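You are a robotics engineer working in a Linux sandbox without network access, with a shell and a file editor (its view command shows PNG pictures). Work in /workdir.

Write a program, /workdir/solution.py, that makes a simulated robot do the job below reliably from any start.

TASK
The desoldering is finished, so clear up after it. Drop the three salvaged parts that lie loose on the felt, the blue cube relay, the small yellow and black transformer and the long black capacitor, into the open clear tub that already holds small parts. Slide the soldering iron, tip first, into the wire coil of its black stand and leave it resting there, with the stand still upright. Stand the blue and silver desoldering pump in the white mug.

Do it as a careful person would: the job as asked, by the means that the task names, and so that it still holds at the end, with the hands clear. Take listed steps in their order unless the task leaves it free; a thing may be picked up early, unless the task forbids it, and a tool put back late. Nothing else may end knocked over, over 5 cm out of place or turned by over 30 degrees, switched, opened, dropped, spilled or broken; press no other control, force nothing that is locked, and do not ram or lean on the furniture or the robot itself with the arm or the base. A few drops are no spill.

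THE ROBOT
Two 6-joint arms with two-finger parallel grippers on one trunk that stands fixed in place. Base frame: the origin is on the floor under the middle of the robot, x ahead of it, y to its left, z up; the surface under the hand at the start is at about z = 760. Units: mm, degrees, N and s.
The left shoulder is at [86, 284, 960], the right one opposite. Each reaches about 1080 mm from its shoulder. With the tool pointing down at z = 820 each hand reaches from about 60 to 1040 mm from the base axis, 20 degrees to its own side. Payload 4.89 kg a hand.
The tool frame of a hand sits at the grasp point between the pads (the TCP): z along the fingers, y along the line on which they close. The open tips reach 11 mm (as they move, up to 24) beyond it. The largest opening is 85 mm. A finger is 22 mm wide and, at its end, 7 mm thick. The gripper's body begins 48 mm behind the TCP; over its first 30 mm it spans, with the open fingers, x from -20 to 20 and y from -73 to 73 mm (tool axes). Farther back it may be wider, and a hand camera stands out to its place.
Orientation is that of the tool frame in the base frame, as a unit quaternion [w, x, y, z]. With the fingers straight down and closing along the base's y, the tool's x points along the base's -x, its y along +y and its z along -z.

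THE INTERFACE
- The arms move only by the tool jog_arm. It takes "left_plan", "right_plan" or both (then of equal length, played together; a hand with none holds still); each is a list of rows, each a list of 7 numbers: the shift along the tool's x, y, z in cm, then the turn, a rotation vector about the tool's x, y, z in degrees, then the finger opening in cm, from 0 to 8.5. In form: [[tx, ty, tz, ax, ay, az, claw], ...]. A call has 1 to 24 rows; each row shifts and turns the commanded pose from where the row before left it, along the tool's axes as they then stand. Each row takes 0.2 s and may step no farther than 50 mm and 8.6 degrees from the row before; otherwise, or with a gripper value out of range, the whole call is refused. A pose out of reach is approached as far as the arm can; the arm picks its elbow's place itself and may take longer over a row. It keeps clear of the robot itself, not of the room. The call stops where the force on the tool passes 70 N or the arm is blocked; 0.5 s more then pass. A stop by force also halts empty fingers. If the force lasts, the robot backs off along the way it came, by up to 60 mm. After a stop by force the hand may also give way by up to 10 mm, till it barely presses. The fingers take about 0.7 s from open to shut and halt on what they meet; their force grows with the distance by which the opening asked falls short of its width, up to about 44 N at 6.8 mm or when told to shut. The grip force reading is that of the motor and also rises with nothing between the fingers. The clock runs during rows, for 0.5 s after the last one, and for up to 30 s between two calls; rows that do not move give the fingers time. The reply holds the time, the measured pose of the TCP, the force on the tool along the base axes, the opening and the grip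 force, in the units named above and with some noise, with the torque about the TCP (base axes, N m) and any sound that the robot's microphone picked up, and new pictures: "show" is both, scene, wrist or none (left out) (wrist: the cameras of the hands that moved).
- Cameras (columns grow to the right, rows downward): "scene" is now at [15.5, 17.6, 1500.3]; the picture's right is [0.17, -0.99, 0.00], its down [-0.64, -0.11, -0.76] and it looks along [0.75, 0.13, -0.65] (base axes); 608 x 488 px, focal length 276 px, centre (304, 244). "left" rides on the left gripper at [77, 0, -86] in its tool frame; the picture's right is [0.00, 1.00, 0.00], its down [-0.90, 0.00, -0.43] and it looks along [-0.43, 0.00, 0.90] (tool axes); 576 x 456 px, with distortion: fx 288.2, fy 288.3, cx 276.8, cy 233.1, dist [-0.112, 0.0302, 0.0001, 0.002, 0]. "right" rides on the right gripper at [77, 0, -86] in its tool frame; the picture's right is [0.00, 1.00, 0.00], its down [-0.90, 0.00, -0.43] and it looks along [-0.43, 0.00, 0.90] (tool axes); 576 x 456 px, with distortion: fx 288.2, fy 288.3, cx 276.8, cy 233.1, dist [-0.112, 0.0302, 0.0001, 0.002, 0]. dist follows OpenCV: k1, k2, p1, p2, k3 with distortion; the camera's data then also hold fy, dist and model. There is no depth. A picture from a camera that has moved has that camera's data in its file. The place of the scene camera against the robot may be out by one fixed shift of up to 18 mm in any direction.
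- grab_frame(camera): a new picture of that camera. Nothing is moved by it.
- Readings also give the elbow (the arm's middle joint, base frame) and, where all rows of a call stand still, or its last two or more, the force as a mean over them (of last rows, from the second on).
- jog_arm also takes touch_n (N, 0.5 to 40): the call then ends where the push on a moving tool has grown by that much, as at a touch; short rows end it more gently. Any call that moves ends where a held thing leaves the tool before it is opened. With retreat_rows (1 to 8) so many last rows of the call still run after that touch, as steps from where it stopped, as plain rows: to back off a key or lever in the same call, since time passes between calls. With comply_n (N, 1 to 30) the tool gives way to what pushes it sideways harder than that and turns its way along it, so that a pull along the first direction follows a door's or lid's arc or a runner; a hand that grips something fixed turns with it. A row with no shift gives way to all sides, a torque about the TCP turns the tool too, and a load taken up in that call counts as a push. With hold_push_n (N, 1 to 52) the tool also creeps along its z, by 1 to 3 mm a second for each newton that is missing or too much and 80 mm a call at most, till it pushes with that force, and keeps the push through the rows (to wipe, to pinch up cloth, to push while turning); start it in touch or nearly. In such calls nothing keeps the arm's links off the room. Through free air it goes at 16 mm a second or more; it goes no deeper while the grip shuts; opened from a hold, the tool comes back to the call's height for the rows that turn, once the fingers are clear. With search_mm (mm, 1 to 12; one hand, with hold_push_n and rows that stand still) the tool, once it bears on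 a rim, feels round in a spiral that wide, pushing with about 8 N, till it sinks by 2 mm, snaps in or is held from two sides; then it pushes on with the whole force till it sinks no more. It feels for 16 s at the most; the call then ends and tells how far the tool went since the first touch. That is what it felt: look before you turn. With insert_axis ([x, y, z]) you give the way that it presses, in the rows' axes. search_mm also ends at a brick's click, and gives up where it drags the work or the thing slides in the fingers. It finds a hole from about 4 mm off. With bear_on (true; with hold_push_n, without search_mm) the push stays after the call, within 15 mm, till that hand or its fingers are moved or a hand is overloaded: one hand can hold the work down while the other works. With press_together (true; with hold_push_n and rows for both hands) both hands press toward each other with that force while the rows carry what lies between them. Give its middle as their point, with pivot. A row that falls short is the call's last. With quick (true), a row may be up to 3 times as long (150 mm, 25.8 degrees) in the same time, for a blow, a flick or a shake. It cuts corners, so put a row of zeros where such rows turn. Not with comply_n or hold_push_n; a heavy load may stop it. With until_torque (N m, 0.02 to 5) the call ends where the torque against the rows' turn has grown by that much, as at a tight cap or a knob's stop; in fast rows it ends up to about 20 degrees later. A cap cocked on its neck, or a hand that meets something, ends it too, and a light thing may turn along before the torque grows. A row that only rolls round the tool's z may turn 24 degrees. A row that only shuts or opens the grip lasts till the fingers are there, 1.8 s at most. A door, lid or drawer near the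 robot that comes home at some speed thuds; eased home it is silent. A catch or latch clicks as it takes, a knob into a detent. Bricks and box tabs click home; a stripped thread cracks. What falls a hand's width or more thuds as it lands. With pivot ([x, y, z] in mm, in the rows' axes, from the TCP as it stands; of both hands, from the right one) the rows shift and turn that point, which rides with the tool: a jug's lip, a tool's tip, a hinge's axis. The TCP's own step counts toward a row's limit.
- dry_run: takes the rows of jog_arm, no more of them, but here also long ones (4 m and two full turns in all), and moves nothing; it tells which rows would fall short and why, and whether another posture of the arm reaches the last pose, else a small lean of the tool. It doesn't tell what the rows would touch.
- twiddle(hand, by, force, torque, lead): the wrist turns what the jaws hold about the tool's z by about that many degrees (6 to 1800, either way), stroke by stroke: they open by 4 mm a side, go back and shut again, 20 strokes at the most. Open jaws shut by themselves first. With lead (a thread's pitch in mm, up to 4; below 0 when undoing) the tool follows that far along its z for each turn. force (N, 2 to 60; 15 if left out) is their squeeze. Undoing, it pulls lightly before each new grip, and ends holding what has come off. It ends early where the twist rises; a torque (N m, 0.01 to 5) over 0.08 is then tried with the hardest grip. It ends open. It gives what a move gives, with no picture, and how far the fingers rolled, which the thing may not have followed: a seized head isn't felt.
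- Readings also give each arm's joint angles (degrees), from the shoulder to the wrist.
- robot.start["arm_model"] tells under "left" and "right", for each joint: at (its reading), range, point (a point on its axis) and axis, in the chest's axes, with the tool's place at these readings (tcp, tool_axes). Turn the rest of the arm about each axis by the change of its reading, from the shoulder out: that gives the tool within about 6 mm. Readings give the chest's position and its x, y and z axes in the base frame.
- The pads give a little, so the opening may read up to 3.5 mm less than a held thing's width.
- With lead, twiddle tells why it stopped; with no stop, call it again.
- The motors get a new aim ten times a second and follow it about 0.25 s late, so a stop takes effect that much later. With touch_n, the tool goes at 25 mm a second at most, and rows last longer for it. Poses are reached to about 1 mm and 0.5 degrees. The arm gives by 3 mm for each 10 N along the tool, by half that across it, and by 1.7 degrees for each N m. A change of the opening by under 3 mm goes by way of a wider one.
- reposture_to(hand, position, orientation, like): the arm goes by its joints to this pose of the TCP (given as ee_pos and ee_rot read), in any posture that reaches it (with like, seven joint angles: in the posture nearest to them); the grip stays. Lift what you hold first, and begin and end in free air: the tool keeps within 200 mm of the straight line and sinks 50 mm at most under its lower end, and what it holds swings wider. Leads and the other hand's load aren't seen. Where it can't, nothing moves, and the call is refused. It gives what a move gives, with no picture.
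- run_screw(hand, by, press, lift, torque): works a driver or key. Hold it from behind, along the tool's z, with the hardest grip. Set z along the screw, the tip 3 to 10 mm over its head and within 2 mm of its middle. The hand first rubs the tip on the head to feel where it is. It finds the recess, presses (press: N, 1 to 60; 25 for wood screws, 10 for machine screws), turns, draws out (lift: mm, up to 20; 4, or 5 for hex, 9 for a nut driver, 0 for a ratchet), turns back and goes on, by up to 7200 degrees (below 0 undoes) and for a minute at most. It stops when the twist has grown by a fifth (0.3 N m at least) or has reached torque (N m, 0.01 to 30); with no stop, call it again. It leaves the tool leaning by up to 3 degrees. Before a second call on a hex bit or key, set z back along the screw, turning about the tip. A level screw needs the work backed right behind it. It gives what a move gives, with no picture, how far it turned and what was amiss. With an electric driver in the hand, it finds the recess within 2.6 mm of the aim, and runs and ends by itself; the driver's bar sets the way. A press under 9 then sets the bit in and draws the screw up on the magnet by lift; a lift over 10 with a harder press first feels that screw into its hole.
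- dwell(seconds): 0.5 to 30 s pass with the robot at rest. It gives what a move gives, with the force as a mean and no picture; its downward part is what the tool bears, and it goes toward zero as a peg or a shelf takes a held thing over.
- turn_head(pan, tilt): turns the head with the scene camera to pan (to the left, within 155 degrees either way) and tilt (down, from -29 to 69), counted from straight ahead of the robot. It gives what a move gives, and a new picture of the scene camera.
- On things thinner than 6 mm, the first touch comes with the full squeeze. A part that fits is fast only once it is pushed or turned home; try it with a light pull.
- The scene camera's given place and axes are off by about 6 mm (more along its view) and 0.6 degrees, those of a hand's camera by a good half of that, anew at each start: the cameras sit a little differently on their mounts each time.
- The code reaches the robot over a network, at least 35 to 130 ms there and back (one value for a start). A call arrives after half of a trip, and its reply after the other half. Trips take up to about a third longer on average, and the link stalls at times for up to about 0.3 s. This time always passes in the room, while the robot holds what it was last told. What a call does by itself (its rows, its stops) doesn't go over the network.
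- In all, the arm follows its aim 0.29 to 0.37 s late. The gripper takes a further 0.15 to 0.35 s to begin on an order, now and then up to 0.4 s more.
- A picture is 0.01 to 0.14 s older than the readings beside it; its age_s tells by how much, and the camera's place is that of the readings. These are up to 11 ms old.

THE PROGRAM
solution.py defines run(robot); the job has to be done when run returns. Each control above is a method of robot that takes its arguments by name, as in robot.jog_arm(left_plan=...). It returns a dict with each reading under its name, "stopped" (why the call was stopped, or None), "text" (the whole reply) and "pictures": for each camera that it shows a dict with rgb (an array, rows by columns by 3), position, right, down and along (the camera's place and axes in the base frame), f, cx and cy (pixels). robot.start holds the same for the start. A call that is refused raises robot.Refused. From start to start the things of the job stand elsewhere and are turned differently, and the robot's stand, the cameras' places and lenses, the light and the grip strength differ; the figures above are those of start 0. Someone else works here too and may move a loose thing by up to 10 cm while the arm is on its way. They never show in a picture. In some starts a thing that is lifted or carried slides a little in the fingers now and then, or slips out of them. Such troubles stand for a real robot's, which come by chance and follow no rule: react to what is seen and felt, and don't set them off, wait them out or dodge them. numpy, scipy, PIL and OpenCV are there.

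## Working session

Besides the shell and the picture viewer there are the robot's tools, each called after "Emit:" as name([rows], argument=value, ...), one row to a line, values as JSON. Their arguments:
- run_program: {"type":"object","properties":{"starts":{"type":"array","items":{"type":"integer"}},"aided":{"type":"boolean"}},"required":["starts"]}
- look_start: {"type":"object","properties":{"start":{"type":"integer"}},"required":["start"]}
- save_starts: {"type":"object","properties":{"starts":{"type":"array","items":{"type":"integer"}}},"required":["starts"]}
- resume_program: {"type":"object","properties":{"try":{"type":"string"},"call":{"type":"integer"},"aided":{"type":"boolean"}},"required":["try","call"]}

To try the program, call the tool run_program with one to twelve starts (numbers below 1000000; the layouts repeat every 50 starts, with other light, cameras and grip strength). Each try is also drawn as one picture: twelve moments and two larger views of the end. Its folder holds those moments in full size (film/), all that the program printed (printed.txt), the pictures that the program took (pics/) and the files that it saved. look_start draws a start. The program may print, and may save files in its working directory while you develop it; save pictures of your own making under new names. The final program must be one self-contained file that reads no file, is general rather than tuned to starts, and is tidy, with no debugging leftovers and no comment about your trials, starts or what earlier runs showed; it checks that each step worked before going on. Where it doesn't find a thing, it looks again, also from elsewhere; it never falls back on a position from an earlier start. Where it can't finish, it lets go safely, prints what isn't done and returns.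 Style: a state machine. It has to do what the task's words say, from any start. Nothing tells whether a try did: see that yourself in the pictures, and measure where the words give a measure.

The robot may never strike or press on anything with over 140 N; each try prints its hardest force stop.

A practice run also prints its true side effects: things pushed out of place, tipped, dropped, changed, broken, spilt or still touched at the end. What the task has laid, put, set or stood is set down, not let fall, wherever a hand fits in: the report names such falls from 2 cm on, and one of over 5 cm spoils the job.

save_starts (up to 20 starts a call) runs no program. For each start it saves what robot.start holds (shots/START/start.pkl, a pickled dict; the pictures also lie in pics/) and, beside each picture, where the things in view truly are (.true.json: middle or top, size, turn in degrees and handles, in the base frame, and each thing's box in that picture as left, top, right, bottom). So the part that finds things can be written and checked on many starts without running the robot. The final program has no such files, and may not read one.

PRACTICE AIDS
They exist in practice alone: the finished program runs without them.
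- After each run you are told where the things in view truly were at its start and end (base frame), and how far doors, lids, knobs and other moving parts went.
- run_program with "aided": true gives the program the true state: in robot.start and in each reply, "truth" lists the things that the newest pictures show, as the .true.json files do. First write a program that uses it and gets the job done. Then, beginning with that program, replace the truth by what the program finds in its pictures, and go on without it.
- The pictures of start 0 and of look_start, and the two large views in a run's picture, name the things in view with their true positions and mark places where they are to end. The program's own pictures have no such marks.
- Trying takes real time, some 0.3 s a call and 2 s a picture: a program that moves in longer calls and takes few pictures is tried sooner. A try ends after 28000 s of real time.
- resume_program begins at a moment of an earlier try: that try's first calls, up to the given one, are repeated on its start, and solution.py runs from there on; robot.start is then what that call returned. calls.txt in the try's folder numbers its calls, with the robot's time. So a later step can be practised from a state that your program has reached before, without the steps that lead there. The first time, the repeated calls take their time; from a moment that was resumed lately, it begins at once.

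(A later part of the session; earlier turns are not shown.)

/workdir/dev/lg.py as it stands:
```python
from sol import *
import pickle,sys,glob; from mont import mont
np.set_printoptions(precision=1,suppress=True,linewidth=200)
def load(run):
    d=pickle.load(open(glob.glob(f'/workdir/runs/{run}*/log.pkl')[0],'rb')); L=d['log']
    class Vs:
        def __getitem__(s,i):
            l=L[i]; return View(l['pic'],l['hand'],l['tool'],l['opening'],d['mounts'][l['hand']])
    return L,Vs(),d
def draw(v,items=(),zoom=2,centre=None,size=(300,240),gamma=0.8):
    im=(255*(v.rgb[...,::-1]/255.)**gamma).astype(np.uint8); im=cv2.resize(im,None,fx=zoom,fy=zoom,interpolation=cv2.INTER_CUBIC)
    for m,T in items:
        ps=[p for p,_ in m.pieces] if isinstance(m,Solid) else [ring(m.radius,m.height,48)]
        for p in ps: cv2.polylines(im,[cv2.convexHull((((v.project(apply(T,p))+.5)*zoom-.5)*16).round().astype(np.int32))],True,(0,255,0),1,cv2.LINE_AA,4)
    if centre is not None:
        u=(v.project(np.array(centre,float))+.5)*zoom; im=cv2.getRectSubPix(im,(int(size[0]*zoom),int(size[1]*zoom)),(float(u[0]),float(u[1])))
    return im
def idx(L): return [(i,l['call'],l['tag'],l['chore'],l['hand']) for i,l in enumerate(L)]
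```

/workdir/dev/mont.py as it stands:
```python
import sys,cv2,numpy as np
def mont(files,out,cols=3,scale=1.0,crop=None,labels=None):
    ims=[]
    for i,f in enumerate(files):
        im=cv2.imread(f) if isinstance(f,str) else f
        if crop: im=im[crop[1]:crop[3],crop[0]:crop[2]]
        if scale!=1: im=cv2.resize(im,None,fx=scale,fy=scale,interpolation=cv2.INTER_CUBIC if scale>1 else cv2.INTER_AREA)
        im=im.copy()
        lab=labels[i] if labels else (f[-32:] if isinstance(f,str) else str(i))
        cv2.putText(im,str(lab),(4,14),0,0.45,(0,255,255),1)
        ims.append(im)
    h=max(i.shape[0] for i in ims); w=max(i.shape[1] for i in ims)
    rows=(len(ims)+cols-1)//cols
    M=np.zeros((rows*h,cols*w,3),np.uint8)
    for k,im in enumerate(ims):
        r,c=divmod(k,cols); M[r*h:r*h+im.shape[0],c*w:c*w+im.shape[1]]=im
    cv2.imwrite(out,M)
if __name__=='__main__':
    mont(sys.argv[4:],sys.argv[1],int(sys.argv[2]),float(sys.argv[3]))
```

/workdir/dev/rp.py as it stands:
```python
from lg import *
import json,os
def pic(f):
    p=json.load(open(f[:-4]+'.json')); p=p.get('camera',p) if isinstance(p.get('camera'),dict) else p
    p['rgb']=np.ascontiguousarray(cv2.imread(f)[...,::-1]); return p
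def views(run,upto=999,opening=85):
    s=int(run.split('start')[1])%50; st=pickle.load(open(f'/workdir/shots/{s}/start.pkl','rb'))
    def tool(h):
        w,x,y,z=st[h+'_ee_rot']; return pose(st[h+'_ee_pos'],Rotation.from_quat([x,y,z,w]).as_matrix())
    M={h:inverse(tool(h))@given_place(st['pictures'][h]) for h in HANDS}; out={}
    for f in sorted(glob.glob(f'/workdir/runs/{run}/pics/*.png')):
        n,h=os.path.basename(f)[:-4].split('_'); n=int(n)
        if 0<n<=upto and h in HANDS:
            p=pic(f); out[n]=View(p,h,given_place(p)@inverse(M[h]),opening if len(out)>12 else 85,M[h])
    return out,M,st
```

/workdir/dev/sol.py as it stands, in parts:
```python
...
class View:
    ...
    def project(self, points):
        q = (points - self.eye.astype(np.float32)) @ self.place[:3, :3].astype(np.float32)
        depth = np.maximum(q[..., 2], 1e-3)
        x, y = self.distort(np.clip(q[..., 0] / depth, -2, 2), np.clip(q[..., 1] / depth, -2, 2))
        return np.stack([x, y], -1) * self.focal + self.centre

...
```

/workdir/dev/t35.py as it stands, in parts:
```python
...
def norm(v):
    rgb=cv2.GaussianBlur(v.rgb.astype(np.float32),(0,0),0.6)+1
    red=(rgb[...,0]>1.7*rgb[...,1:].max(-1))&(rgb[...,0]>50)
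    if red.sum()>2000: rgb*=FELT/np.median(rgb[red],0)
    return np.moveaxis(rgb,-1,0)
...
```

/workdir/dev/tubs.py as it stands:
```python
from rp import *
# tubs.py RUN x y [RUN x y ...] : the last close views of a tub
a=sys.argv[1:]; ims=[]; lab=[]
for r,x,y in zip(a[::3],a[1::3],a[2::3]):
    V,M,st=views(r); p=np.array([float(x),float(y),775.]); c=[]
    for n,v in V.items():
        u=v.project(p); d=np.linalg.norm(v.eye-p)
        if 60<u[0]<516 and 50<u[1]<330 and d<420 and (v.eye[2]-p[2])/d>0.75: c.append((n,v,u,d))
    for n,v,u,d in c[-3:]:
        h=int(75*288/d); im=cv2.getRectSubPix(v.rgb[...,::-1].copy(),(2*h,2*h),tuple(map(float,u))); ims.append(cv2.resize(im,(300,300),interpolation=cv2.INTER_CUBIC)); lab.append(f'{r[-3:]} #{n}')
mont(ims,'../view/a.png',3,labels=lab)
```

View /workdir/view/a.png

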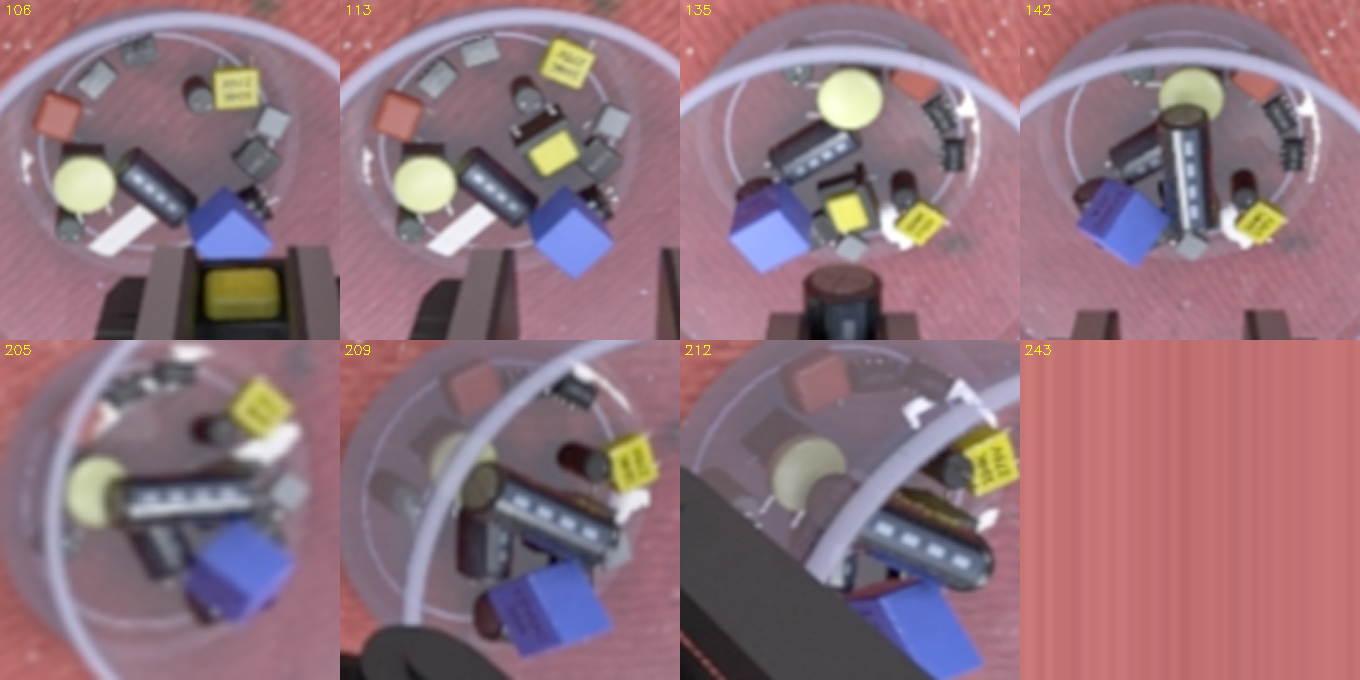

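Emit:
run_program(starts=[527,528,529,530,531,533,534,535,536,537])

```text
start 527: the program ran to its end; ended at 418 s after 196 calls; force stops 0; side effects: none; picture: runs/071_start527/film.png
truly, at the start (base frame, mm): small yellow transformer middle [620.0, 230.0, 768.0], turned -90.0 degrees; clear parts tub middle [743.0, 316.0, 788.0], turned -62.0 degrees; blue relay middle [581.0, 267.0, 767.0], turned -119.0 degrees; long black capacitor middle [520.0, 220.0, 766.0], turned -90.0 degrees; soldering iron middle [516.0, -52.0, 771.0], turned -119.0 degrees; iron stand coil top [746.0, 23.0, 803.0], turned -117.0 degrees; blue desoldering pump middle [579.0, 121.0, 770.0], turned -1.0 degrees; mug middle [932.0, 152.0, 807.0], turned 110.0 degrees; soldering iron stand middle [749.0, 8.0, 818.0], turned -117.0 degrees; black speaker cabinet middle [661.0, 577.0, 945.0], turned -90.0 degrees; soldering iron heat dial middle [489.0, -102.0, 780.0], turned to 150.0 degrees (shut 0.0, open 250.0); desoldering pump release button middle [574.0, 121.0, 784.0], slid to -0.0 (shut 0.0, open 3.0); desoldering pump plunger middle [615.0, 120.0, 774.0], slid to 45.0 (shut 0.0, open 48.0); brass wool middle [765.0, -150.0, 781.0], slid to -0.0 (shut 0.0, open 14.0); brass wool tip cleaner middle [765.0, -150.0, 775.0], turned -90.0 degrees; soldering iron cord middle [611.0, -275.0, 766.0]
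truly, at the end (base frame, mm): small yellow transformer middle [732.0, 329.0, 773.0], turned -53.0 degrees; clear parts tub middle [742.0, 316.0, 788.0], turned -63.0 degrees; blue relay middle [765.0, 334.0, 771.0], turned -58.0 degrees; long black capacitor middle [738.0, 312.0, 776.0], turned -26.0 degrees; soldering iron middle [813.0, -12.0, 894.0], turned -27.0 degrees; iron stand coil top [746.0, 23.0, 803.0], turned -117.0 degrees; blue desoldering pump middle [956.0, 150.0, 856.0], turned 35.0 degrees; mug middle [932.0, 152.0, 807.0], turned 110.0 degrees; soldering iron stand middle [749.0, 8.0, 818.0], turned -117.0 degrees; black speaker cabinet middle [661.0, 577.0, 945.0], turned -90.0 degrees; penlight battery middle [500.0, -420.0, 767.0], turned -90.0 degrees; penlight battery middle [540.0, -420.0, 767.0], turned -82.0 degrees
truly, parts that move: soldering iron heat dial turns from 0 (shut) to 250 (open) degrees: 150 at the start, 150 to 150 on the way, 150 at the end; desoldering pump release button slides from 0 (shut) to 3 (open) mm: -0 at the start, -0 to -0 on the way, -0 at the end; desoldering pump plunger slides from 0 (shut) to 48 (open) mm: 45 at the start, 45 to 45 on the way, 45 at the end; brass wool slides from 0 (shut) to 14 (open) mm: -0 at the start, -0 to -0 on the way, -0 at the end; tweezers leg turns from 0 (shut) to 5 (open) degrees: -0 at the start, -0 to -0 on the way, -0 at the end

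start 528: the program ran to its end; ended at 441 s after 223 calls; force stops 0; side effects: none; picture: runs/071_start528/film.png
truly, at the start (base frame, mm): small yellow transformer middle [570.0, 180.0, 768.0], turned -90.0 degrees; clear parts tub middle [469.0, 271.0, 788.0], turned -131.0 degrees; blue relay middle [694.0, 340.0, 767.0], turned 17.0 degrees; long black capacitor middle [470.0, 170.0, 766.0], turned -90.0 degrees; soldering iron middle [518.0, -208.0, 771.0], turned 23.0 degrees; iron stand coil top [696.0, -27.0, 803.0], turned -117.0 degrees; blue desoldering pump middle [529.0, 71.0, 770.0], turned -1.0 degrees; mug middle [794.0, 128.0, 807.0], turned 93.0 degrees; soldering iron stand middle [699.0, -42.0, 818.0], turned -117.0 degrees; black speaker cabinet middle [611.0, 528.0, 945.0], turned -90.0 degrees; pale yellow disc capacitor middle [459.0, 252.0, 776.0], turned -111.0 degrees; small black capacitor middle [459.0, 290.0, 769.0], turned -135.0 degrees; small yellow capacitor middle [465.0, 299.0, 766.0], turned -123.0 degrees; black capacitor middle [497.0, 278.0, 770.0], turned -5.0 degrees; grey box fuse middle [480.0, 302.0, 766.0], turned -151.0 degrees; dark purple capacitor middle [475.0, 264.0, 770.0], turned -81.0 degrees
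truly, at the end (base frame, mm): clear parts tub middle [469.0, 271.0, 788.0], turned -131.0 degrees; soldering iron middle [764.0, -61.0, 894.0], turned -27.0 degrees; iron stand coil top [697.0, -27.0, 803.0], turned -117.0 degrees; blue desoldering pump middle [816.0, 98.0, 856.0], turned -32.0 degrees; mug middle [794.0, 128.0, 807.0], turned 93.0 degrees; soldering iron stand middle [700.0, -42.0, 818.0], turned -117.0 degrees; black speaker cabinet middle [611.0, 528.0, 945.0], turned -90.0 degrees; penlight battery middle [450.0, -470.0, 767.0], turned -90.0 degrees; penlight battery middle [490.0, -470.0, 767.0], turned -82.0 degrees
truly, parts that move: desoldering pump release button slides from 0 (shut) to 3 (open) mm: -0 at the start, -0 to -0 on the way, -0 at the end; soldering iron heat dial turns from 0 (shut) to 250 (open) degrees: 150 at the start, 150 to 150 on the way, 150 at the end; desoldering pump plunger slides from 0 (shut) to 48 (open) mm: 45 at the start, 45 to 45 on the way, 45 at the end; brass wool slides from 0 (shut) to 14 (open) mm: -0 at the start, -0 to -0 on the way, -0 at the end; tweezers leg turns from 0 (shut) to 5 (open) degrees: -0 at the start, -0 to -0 on the way, -0 at the end; left bench drawer slides from 0 (shut) to 320 (open) mm: 92 at the start, 92 to 92 on the way, 92 at the end
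grasp: the pump did not come up

start 529: the program ran to its end; ended at 438 s after 203 calls; force stops 0; side effects: none; picture: runs/071_start529/film.png
truly, at the start (base frame, mm): small yellow transformer middle [670.0, 230.0, 768.0], turned -90.0 degrees; clear parts tub middle [776.0, 347.0, 788.0], turned -76.0 degrees; blue relay middle [639.0, 155.0, 767.0], turned -3.0 degrees; long black capacitor middle [570.0, 220.0, 766.0], turned -90.0 degrees; soldering iron middle [576.0, -131.0, 771.0], turned -103.0 degrees; iron stand coil top [796.0, 23.0, 803.0], turned -117.0 degrees; blue desoldering pump middle [629.0, 121.0, 770.0], turned -1.0 degrees; mug middle [896.0, 214.0, 807.0], turned 5.0 degrees; soldering iron stand middle [799.0, 8.0, 818.0], turned -117.0 degrees; soldering iron heat dial middle [563.0, -187.0, 782.0], turned to 150.0 degrees (shut 0.0, open 250.0); desoldering pump release button middle [624.0, 121.0, 784.0], slid to -0.0 (shut 0.0, open 3.0); black speaker cabinet middle [711.0, 578.0, 945.0], turned -90.0 degrees; desoldering pump plunger middle [665.0, 120.0, 774.0], slid to 45.0 (shut 0.0, open 48.0); brass wool middle [815.0, -150.0, 781.0], slid to -0.0 (shut 0.0, open 14.0); rosin lump middle [668.0, 350.0, 764.0], turned -90.0 degrees; repair note middle [500.0, -173.0, 693.0]
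truly, at the end (base frame, mm): clear parts tub middle [776.0, 345.0, 788.0], turned -80.0 degrees; blue relay middle [803.0, 358.0, 771.0], turned 118.0 degrees; long black capacitor middle [776.0, 336.0, 770.0], turned -39.0 degrees; soldering iron middle [863.0, -11.0, 895.0], turned -27.0 degrees; iron stand coil top [795.0, 24.0, 803.0], turned -117.0 degrees; blue desoldering pump middle [893.0, 231.0, 856.0], turned 49.0 degrees; mug middle [896.0, 214.0, 807.0], turned 5.0 degrees; soldering iron stand middle [798.0, 9.0, 818.0], turned -117.0 degrees; black speaker cabinet middle [711.0, 578.0, 945.0], turned -90.0 degrees; penlight battery middle [550.0, -420.0, 767.0], turned -90.0 degrees
truly, parts that move: soldering iron heat dial turns from 0 (shut) to 250 (open) degrees: 150 at the start, 150 to 150 on the way, 150 at the end; desoldering pump release button slides from 0 (shut) to 3 (open) mm: -0 at the start, -0 to -0 on the way, -0 at the end; desoldering pump plunger slides from 0 (shut) to 48 (open) mm: 45 at the start, 45 to 45 on the way, 45 at the end; brass wool slides from 0 (shut) to 14 (open) mm: -0 at the start, -0 to -0 on the way, -0 at the end; tweezers leg turns from 0 (shut) to 5 (open) degrees: -0 at the start, -0 to -0 on the way, -0 at the end; left bench drawer slides from 0 (shut) to 320 (open) mm: 92 at the start, 92 to 92 on the way, 92 at the end

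start 530: the program ran to its end; ended at 466 s after 209 calls; force stops 0; side effects: none; picture: runs/071_start530/film.png
truly, at the start (base frame, mm): small yellow transformer middle [620.0, 180.0, 768.0], turned -90.0 degrees; clear parts tub middle [746.0, 247.0, 788.0], turned -62.0 degrees; blue relay middle [462.0, 387.0, 767.0], turned -94.0 degrees; long black capacitor middle [520.0, 170.0, 766.0], turned -90.0 degrees; soldering iron middle [690.0, -330.0, 771.0], turned 96.0 degrees; iron stand coil top [746.0, -27.0, 803.0], turned -117.0 degrees; blue desoldering pump middle [579.0, 71.0, 770.0], turned -1.0 degrees; mug middle [912.0, 121.0, 807.0], turned 27.0 degrees; soldering iron stand middle [749.0, -42.0, 818.0], turned -117.0 degrees; black speaker cabinet middle [661.0, 528.0, 945.0], turned -90.0 degrees; rosin lump middle [618.0, 300.0, 764.0], turned -90.0 degrees; black transistor middle [733.0, 272.0, 766.0], turned -12.0 degrees; black capacitor middle [750.0, 275.0, 770.0], turned 63.0 degrees; dark purple capacitor middle [754.0, 250.0, 770.0], turned -12.0 degrees; pale yellow disc capacitor middle [760.0, 231.0, 776.0], turned -43.0 degrees; soldering iron heat dial middle [684.0, -273.0, 780.0], turned to 150.0 degrees (shut 0.0, open 250.0)
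truly, at the end (base frame, mm): small yellow transformer middle [744.0, 260.0, 774.0], turned -103.0 degrees; clear parts tub middle [746.0, 247.0, 788.0], turned -62.0 degrees; blue relay middle [728.0, 259.0, 773.0], turned -103.0 degrees; long black capacitor middle [744.0, 242.0, 778.0], turned 134.0 degrees; soldering iron middle [814.0, -62.0, 895.0], turned -27.0 degrees; iron stand coil top [746.0, -27.0, 803.0], turned -117.0 degrees; blue desoldering pump middle [920.0, 114.0, 856.0], turned -3.0 degrees; mug middle [912.0, 121.0, 807.0], turned 27.0 degrees; soldering iron stand middle [749.0, -42.0, 818.0], turned -117.0 degrees; black speaker cabinet middle [661.0, 528.0, 945.0], turned -90.0 degrees; penlight battery middle [500.0, -470.0, 767.0], turned -90.0 degrees
truly, parts that move: soldering iron heat dial turns from 0 (shut) to 250 (open) degrees: 150 at the start, 150 to 150 on the way, 150 at the end; desoldering pump release button slides from 0 (shut) to 3 (open) mm: -0 at the start, -0 to -0 on the way, -0 at the end; brass wool slides from 0 (shut) to 14 (open) mm: -0 at the start, -0 to -0 on the way, -0 at the end; desoldering pump plunger slides from 0 (shut) to 48 (open) mm: 45 at the start, 45 to 45 on the way, 45 at the end; tweezers leg turns from 0 (shut) to 5 (open) degrees: -0 at the start, -0 to -0 on the way, -0 at the end; left bench drawer slides from 0 (shut) to 320 (open) mm: 92 at the start, 92 to 92 on the way, 92 at the end

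start 531: the program ran to its end; ended at 450 s after 208 calls; force stops 0; side effects: none; picture: runs/071_start531/film.png
truly, at the start (base frame, mm): small yellow transformer middle [820.0, 80.0, 768.0], turned -90.0 degrees; clear parts tub middle [939.0, 167.0, 788.0], turned 60.0 degrees; blue relay middle [695.0, 273.0, 767.0], turned 167.0 degrees; long black capacitor middle [720.0, 70.0, 766.0], turned -90.0 degrees; soldering iron middle [787.0, -322.0, 771.0], turned 37.0 degrees; iron stand coil top [946.0, -127.0, 803.0], turned -117.0 degrees; blue desoldering pump middle [779.0, -29.0, 770.0], turned -1.0 degrees; mug middle [1000.0, 22.0, 807.0], turned -2.0 degrees; soldering iron stand middle [949.0, -142.0, 818.0], turned -117.0 degrees; repair note middle [650.0, -323.0, 693.0]; soldering iron heat dial middle [833.0, -288.0, 780.0], turned to 150.0 degrees (shut 0.0, open 250.0); crumpled white plastic bag middle [632.0, -460.0, 706.0]; sealed fuse carton middle [662.0, -366.0, 670.0], turned -90.0 degrees; black speaker cabinet middle [861.0, 427.0, 945.0], turned -90.0 degrees
truly, at the end (base frame, mm): clear parts tub middle [939.0, 167.0, 788.0], turned 60.0 degrees; soldering iron middle [1013.0, -161.0, 894.0], turned -27.0 degrees; iron stand coil top [947.0, -125.0, 803.0], turned -120.0 degrees; blue desoldering pump middle [996.0, 42.0, 856.0], turned 59.0 degrees; mug middle [1000.0, 22.0, 807.0], turned -2.0 degrees; soldering iron stand middle [949.0, -141.0, 818.0], turned -120.0 degrees
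truly, parts that move: soldering iron heat dial turns from 0 (shut) to 250 (open) degrees: 150 at the start, 150 to 150 on the way, 150 at the end; desoldering pump release button slides from 0 (shut) to 3 (open) mm: -0 at the start, -0 to -0 on the way, -0 at the end; desoldering pump plunger slides from 0 (shut) to 48 (open) mm: 45 at the start, 45 to 45 on the way, 45 at the end; brass wool slides from 0 (shut) to 14 (open) mm: -0 at the start, -0 to -0 on the way, -0 at the end; left bench drawer slides from 0 (shut) to 320 (open) mm: 92 at the start, 92 to 92 on the way, 92 at the end; tweezers leg turns from 0 (shut) to 5 (open) degrees: -0 at the start, -0 to -0 on the way, -0 at the end

start 533: the program ran to its end; ended at 440 s after 216 calls; force stops 0; side effects: none; picture: runs/071_start533/film.png
truly, at the start (base frame, mm): small yellow transformer middle [620.0, 130.0, 768.0], turned -90.0 degrees; clear parts tub middle [730.0, 155.0, 788.0], turned -17.0 degrees; blue relay middle [667.0, 262.0, 767.0], turned 112.0 degrees; long black capacitor middle [520.0, 120.0, 766.0], turned -90.0 degrees; soldering iron middle [580.0, -244.0, 771.0], turned 16.0 degrees; iron stand coil top [746.0, -77.0, 803.0], turned -117.0 degrees; blue desoldering pump middle [579.0, 21.0, 770.0], turned -1.0 degrees; mug middle [907.0, 88.0, 807.0], turned -39.0 degrees; soldering iron stand middle [749.0, -92.0, 818.0], turned -117.0 degrees; black speaker cabinet middle [661.0, 477.0, 945.0], turned -90.0 degrees; soldering iron heat dial middle [635.0, -228.0, 780.0], turned to 150.0 degrees (shut 0.0, open 250.0); rosin lump middle [618.0, 250.0, 764.0], turned -90.0 degrees; desoldering pump release button middle [574.0, 21.0, 784.0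], slid to -0.0 (shut 0.0, open 3.0); desoldering pump plunger middle [615.0, 20.0, 774.0], slid to 45.0 (shut 0.0, open 48.0); black capacitor middle [712.0, 177.0, 770.0], turned 109.0 degrees; brass wool middle [765.0, -250.0, 781.0], slid to -0.0 (shut 0.0, open 14.0)
truly, at the end (base frame, mm): small yellow transformer middle [716.0, 157.0, 770.0], turned -141.0 degrees; clear parts tub middle [730.0, 155.0, 788.0], turned -17.0 degrees; blue relay middle [743.0, 154.0, 784.0], turned 178.0 degrees; long black capacitor middle [725.0, 146.0, 779.0], turned 0.0 degrees; soldering iron middle [810.0, -108.0, 894.0], turned -27.0 degrees; iron stand coil top [742.0, -75.0, 803.0], turned -116.0 degrees; blue desoldering pump middle [905.0, 119.0, 856.0], turned 60.0 degrees; mug middle [907.0, 88.0, 807.0], turned -39.0 degrees; soldering iron stand middle [746.0, -90.0, 818.0], turned -116.0 degrees; black speaker cabinet middle [661.0, 477.0, 945.0], turned -90.0 degrees
truly, parts that move: soldering iron heat dial turns from 0 (shut) to 250 (open) degrees: 150 at the start, 150 to 150 on the way, 150 at the end; desoldering pump release button slides from 0 (shut) to 3 (open) mm: -0 at the start, -0 to -0 on the way, -0 at the end; desoldering pump plunger slides from 0 (shut) to 48 (open) mm: 45 at the start, 45 to 45 on the way, 45 at the end; brass wool slides from 0 (shut) to 14 (open) mm: -0 at the start, -0 to -0 on the way, -0 at the end; tweezers leg turns from 0 (shut) to 5 (open) degrees: -0 at the start, -0 to -0 on the way, -0 at the end; left bench drawer slides from 0 (shut) to 320 (open) mm: 92 at the start, 92 to 92 on the way, 92 at the end

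start 534: the program ran to its end; ended at 507 s after 240 calls; force stops 0; side effects: none; picture: runs/071_start534/film.png
truly, at the start (base frame, mm): small yellow transformer middle [570.0, 230.0, 768.0], turned -90.0 degrees; clear parts tub middle [707.0, 220.0, 788.0], turned -173.0 degrees; blue relay middle [663.0, 132.0, 767.0], turned 136.0 degrees; long black capacitor middle [470.0, 220.0, 766.0], turned -90.0 degrees; soldering iron middle [545.0, -231.0, 771.0], turned 152.0 degrees; iron stand coil top [696.0, 23.0, 803.0], turned -117.0 degrees; blue desoldering pump middle [529.0, 121.0, 770.0], turned -1.0 degrees; mug middle [878.0, 143.0, 807.0], turned -2.0 degrees; soldering iron stand middle [699.0, 8.0, 818.0], turned -117.0 degrees; soldering iron heat dial middle [495.0, -204.0, 780.0], turned to 150.0 degrees (shut 0.0, open 250.0); brass wool middle [715.0, -150.0, 781.0], slid to -0.0 (shut 0.0, open 14.0); brass wool tip cleaner middle [715.0, -150.0, 775.0], turned -90.0 degrees; black speaker cabinet middle [611.0, 578.0, 945.0], turned -90.0 degrees; desoldering pump release button middle [524.0, 121.0, 784.0], slid to -0.0 (shut 0.0, open 3.0); rosin lump middle [568.0, 350.0, 764.0], turned -90.0 degrees; penlight battery middle [490.0, -420.0, 767.0], turned -82.0 degrees
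truly, at the end (base frame, mm): small yellow transformer middle [706.0, 232.0, 775.0], turned -56.0 degrees; clear parts tub middle [710.0, 220.0, 788.0], turned -173.0 degrees; blue relay middle [726.0, 232.0, 774.0], turned -133.0 degrees; long black capacitor middle [709.0, 216.0, 783.0], turned -20.0 degrees; soldering iron middle [828.0, -20.0, 894.0], turned -27.0 degrees; iron stand coil top [761.0, 14.0, 803.0], turned -117.0 degrees; blue desoldering pump middle [884.0, 143.0, 856.0], turned -4.0 degrees; mug middle [878.0, 143.0, 807.0], turned -2.0 degrees; soldering iron stand middle [764.0, -1.0, 818.0], turned -117.0 degrees; black speaker cabinet middle [611.0, 578.0, 945.0], turned -90.0 degrees; penlight battery middle [450.0, -420.0, 767.0], turned -90.0 degrees; penlight battery middle [490.0, -421.0, 767.0], turned -82.0 degrees; cartridge fuse middle [479.0, -501.0, 763.0], turned -60.0 degrees
truly, parts that move: soldering iron heat dial turns from 0 (shut) to 250 (open) degrees: 150 at the start, 150 to 150 on the way, 150 at the end; brass wool slides from 0 (shut) to 14 (open) mm: -0 at the start, -0 to -0 on the way, -0 at the end; desoldering pump release button slides from 0 (shut) to 3 (open) mm: -0 at the start, -0 to -0 on the way, -0 at the end; desoldering pump plunger slides from 0 (shut) to 48 (open) mm: 45 at the start, 45 to 45 on the way, 45 at the end; tweezers leg turns from 0 (shut) to 5 (open) degrees: -0 at the start, -0 to -0 on the way, -0 at the end; left bench drawer slides from 0 (shut) to 320 (open) mm: 92 at the start, 92 to 92 on the way, 92 at the end
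grasp: the iron is not in the hand
align: the iron is not in line with the stand

start 535: the program ran to its end; ended at 417 s after 202 calls; force stops 0; side effects: none; picture: runs/071_start535/film.png
truly, at the start (base frame, mm): small yellow transformer middle [570.0, 130.0, 768.0], turned -90.0 degrees; clear parts tub middle [710.0, 127.0, 788.0], turned -6.0 degrees; blue relay middle [524.0, 62.0, 767.0], turned 33.0 degrees; long black capacitor middle [470.0, 120.0, 766.0], turned -90.0 degrees; soldering iron middle [536.0, -281.0, 771.0], turned -1.0 degrees; iron stand coil top [696.0, -77.0, 803.0], turned -117.0 degrees; blue desoldering pump middle [529.0, 21.0, 770.0], turned -1.0 degrees; mug middle [849.0, 87.0, 807.0], turned 112.0 degrees; soldering iron stand middle [699.0, -92.0, 818.0], turned -117.0 degrees; black speaker cabinet middle [611.0, 478.0, 945.0], turned -90.0 degrees; soldering iron heat dial middle [593.0, -282.0, 780.0], turned to 150.0 degrees (shut 0.0, open 250.0); rosin lump middle [568.0, 250.0, 764.0], turned -90.0 degrees; brass wool middle [715.0, -250.0, 781.0], slid to -0.0 (shut 0.0, open 14.0); desoldering pump release button middle [524.0, 21.0, 784.0], slid to -0.0 (shut 0.0, open 3.0); brass wool tip cleaner middle [715.0, -250.0, 775.0], turned -90.0 degrees; desoldering pump plunger middle [565.0, 20.0, 774.0], slid to 45.0 (shut 0.0, open 48.0)
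truly, at the end (base frame, mm): small yellow transformer middle [692.0, 132.0, 773.0], turned -60.0 degrees; clear parts tub middle [710.0, 127.0, 788.0], turned -6.0 degrees; blue relay middle [704.0, 112.0, 771.0], turned 145.0 degrees; long black capacitor middle [704.0, 117.0, 785.0], turned 150.0 degrees; soldering iron middle [763.0, -110.0, 894.0], turned -26.0 degrees; iron stand coil top [695.0, -76.0, 803.0], turned -117.0 degrees; blue desoldering pump middle [878.0, 62.0, 856.0], turned -18.0 degrees; mug middle [849.0, 87.0, 807.0], turned 112.0 degrees; soldering iron stand middle [699.0, -91.0, 818.0], turned -117.0 degrees; black speaker cabinet middle [611.0, 478.0, 945.0], turned -90.0 degrees; penlight battery middle [484.0, -461.0, 767.0], turned -62.0 degrees; penlight battery middle [496.0, -519.0, 767.0], turned -114.0 degrees
truly, parts that move: soldering iron heat dial turns from 0 (shut) to 250 (open) degrees: 150 at the start, 150 to 150 on the way, 150 at the end; brass wool slides from 0 (shut) to 14 (open) mm: -0 at the start, -0 to -0 on the way, -0 at the end; desoldering pump release button slides from 0 (shut) to 3 (open) mm: -0 at the start, -0 to -0 on the way, -0 at the end; desoldering pump plunger slides from 0 (shut) to 48 (open) mm: 45 at the start, 45 to 45 on the way, 45 at the end; tweezers leg turns from 0 (shut) to 5 (open) degrees: -0 at the start, -0 to -0 on the way, -0 at the end; left bench drawer slides from 0 (shut) to 320 (open) mm: 92 at the start, 92 to 92 on the way, 92 at the end

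start 536: the program ran to its end; ended at 414 s after 194 calls; force stops 0; side effects: none; picture: runs/071_start536/film.png
truly, at the start (base frame, mm): small yellow transformer middle [620.0, 230.0, 768.0], turned -90.0 degrees; clear parts tub middle [749.0, 335.0, 788.0], turned 94.0 degrees; blue relay middle [508.0, 183.0, 767.0], turned 67.0 degrees; long black capacitor middle [520.0, 220.0, 766.0], turned -90.0 degrees; soldering iron middle [574.0, -181.0, 771.0], turned -137.0 degrees; iron stand coil top [746.0, 23.0, 803.0], turned -117.0 degrees; blue desoldering pump middle [579.0, 121.0, 770.0], turned -1.0 degrees; mug middle [843.0, 177.0, 807.0], turned -95.0 degrees; soldering iron stand middle [749.0, 8.0, 818.0], turned -117.0 degrees; black speaker cabinet middle [661.0, 577.0, 945.0], turned -90.0 degrees; soldering iron heat dial middle [532.0, -220.0, 781.0], turned to 150.0 degrees (shut 0.0, open 250.0); rosin lump middle [618.0, 350.0, 764.0], turned -90.0 degrees; pale yellow disc capacitor middle [743.0, 356.0, 776.0], turned 113.0 degrees; dark purple capacitor middle [740.0, 336.0, 770.0], turned 144.0 degrees
truly, at the end (base frame, mm): small yellow transformer middle [755.0, 347.0, 773.0], turned -155.0 degrees; clear parts tub middle [748.0, 333.0, 788.0], turned 92.0 degrees; blue relay middle [775.0, 348.0, 774.0], turned -62.0 degrees; long black capacitor middle [747.0, 336.0, 781.0], turned -15.0 degrees; soldering iron middle [813.0, -12.0, 894.0], turned -27.0 degrees; iron stand coil top [746.0, 23.0, 803.0], turned -117.0 degrees; blue desoldering pump middle [857.0, 215.0, 856.0], turned 58.0 degrees; mug middle [843.0, 177.0, 807.0], turned -95.0 degrees; soldering iron stand middle [749.0,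 8.0, 818.0], turned -117.0 degrees; black speaker cabinet middle [661.0, 577.0, 945.0], turned -90.0 degrees; penlight battery middle [500.0, -420.0, 767.0], turned -90.0 degrees; penlight battery middle [540.0, -420.0, 767.0], turned -82.0 degrees
truly, parts that move: soldering iron heat dial turns from 0 (shut) to 250 (open) degrees: 150 at the start, 150 to 150 on the way, 150 at the end; desoldering pump release button slides from 0 (shut) to 3 (open) mm: -0 at the start, -0 to -0 on the way, -0 at the end; desoldering pump plunger slides from 0 (shut) to 48 (open) mm: 45 at the start, 45 to 45 on the way, 45 at the end; brass wool slides from 0 (shut) to 14 (open) mm: -0 at the start, -0 to -0 on the way, -0 at the end; tweezers leg turns from 0 (shut) to 5 (open) degrees: -0 at the start, -0 to -0 on the way, -0 at the end; left bench drawer slides from 0 (shut) to 320 (open) mm: 92 at the start, 92 to 92 on the way, 92 at the end

start 537: the program ran to its end; ended at 420 s after 195 calls; force stops 0; side effects: none; picture: runs/071_start537/film.png
truly, at the start (base frame, mm): small yellow transformer middle [670.0, 230.0, 768.0], turned -90.0 degrees; clear parts tub middle [790.0, 343.0, 788.0], turned -150.0 degrees; blue relay middle [560.0, 287.0, 767.0], turned -16.0 degrees; long black capacitor middle [570.0, 220.0, 766.0], turned -90.0 degrees; soldering iron middle [551.0, -213.0, 771.0], turned -95.0 degrees; iron stand coil top [796.0, 23.0, 803.0], turned -117.0 degrees; blue desoldering pump middle [629.0, 121.0, 770.0], turned -1.0 degrees; mug middle [872.0, 169.0, 807.0], turned 11.0 degrees; soldering iron stand middle [799.0, 8.0, 818.0], turned -117.0 degrees; desoldering pump release button middle [624.0, 121.0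, 784.0], slid to -0.0 (shut 0.0, open 3.0); soldering iron heat dial middle [546.0, -270.0, 780.0], turned to 150.0 degrees (shut 0.0, open 250.0); black speaker cabinet middle [711.0, 578.0, 945.0], turned -90.0 degrees; desoldering pump plunger middle [665.0, 120.0, 774.0], slid to 45.0 (shut 0.0, open 48.0); repair note middle [500.0, -173.0, 693.0]; rosin lump middle [668.0, 350.0, 764.0], turned -90.0 degrees
truly, at the end (base frame, mm): small yellow transformer middle [787.0, 347.0, 772.0], turned 120.0 degrees; clear parts tub middle [790.0, 341.0, 788.0], turned -150.0 degrees; long black capacitor middle [795.0, 346.0, 787.0], turned -25.0 degrees; soldering iron middle [862.0, -11.0, 894.0], turned -27.0 degrees; iron stand coil top [795.0, 23.0, 803.0], turned -117.0 degrees; blue desoldering pump middle [878.0, 168.0, 856.0], turned 3.0 degrees; mug middle [872.0, 169.0, 807.0], turned 11.0 degrees; soldering iron stand middle [798.0, 8.0, 818.0], turned -117.0 degrees; black speaker cabinet middle [711.0, 578.0, 945.0], turned -90.0 degrees
truly, parts that move: desoldering pump release button slides from 0 (shut) to 3 (open) mm: -0 at the start, -0 to -0 on the way, -0 at the end; soldering iron heat dial turns from 0 (shut) to 250 (open) degrees: 150 at the start, 150 to 150 on the way, 150 at the end; desoldering pump plunger slides from 0 (shut) to 48 (open) mm: 45 at the start, 45 to 45 on the way, 45 at the end; brass wool slides from 0 (shut) to 14 (open) mm: -0 at the start, -0 to -0 on the way, -0 at the end; tweezers leg turns from 0 (shut) to 5 (open) degrees: -0 at the start, -0 to -0 on the way, -0 at the end; left bench drawer slides from 0 (shut) to 320 (open) mm: 92 at the start, 92 to 92 on the way, 92 at the end
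```

```bash
cd /workdir/dev; sed -i 's/c\[-3:\]/c[-2:]/; s/a.png.,3,/a.png'"'"',4,/' tubs.py; python tubs.py 071_start528 469 271 071_start529 776 345 071_start531 939 167 071_start537 790 341; python - <<'E'
from rp import *
V,M,st=views('071_start534'); p=np.array([730,5,800.]); ims=[];lab=[]
for n,v in V.items():
    u=v.project(p); d=np.linalg.norm(v.eye-p)
    if n>135 and 20<u[0]<556 and 20<u[1]<420 and n<235:
        im=v.rgb[...,::-1].copy()
        for q,c in (((687,14,770),(0,255,0)),((752,5,770),(255,255,0))): cv2.circle(im,tuple(int(x) for x in v.project(np.array(q,float))),6,c,2)
        ims.append(cv2.resize(im,None,fx=.55,fy=.55,interpolation=cv2.INTER_AREA)); lab.append(n)
print(lab); mont(ims[:12],'../view/b.png',4,labels=lab)
E
```

```text
[142, 162, 164, 191, 192, 199, 208, 212, 229, 230]
```

View /workdir/view/a.png

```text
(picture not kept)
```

View /workdir/view/b.png

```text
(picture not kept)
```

```bash
cd /workdir/dev; python - <<'E'
from rp import *
V,M,st=views('071_start531'); p=np.array([939,167,775.]); ims=[];lab=[]
for n,v in V.items():
    u=v.project(p); d=np.linalg.norm(v.eye-p)
    if n>125 and 40<u[0]<536 and 30<u[1]<380 and d<400:
        h=int(70*288/d); im=cv2.getRectSubPix(v.rgb[...,::-1].copy(),(2*h,2*h),tuple(map(float,u))); ims.append(cv2.resize(im,(288,288),interpolation=cv2.INTER_CUBIC)); lab.append(f'531 #{n}')
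mont(ims[:4],'../view/a.png',4,labels=lab)
V,M,st=views('071_start535'); print(list(V))
E
cd /workdir/runs/071_start535; python /workdir/dev/mont.py /workdir/view/b.png 2 1 pics/$(ls pics | grep right.png | sed -n 3p) film/$(ls film | tail -1); python - <<'E'
import cv2,numpy as np
a=cv2.imread('/workdir/view/a.png'); b=cv2.imread('/workdir/view/b.png'); w=max(a.shape[1],b.shape[1])
cv2.imwrite('/workdir/view/a.png',np.vstack([np.pad(x,((0,0),(0,w-x.shape[1]),(0,0))) for x in (a,b)]))
E
```

```text
[3, 4, 7, 9, 13, 18, 23, 28, 35, 39, 44, 48, 53, 57, 61, 63, 72, 79, 84, 88, 92, 94, 102, 109, 114, 118, 121, 124, 132, 139, 143, 148, 151, 153, 168, 169, 171, 172, 184, 185, 195, 199, 202, 204, 215, 216, 223, 224, 233, 236]
```

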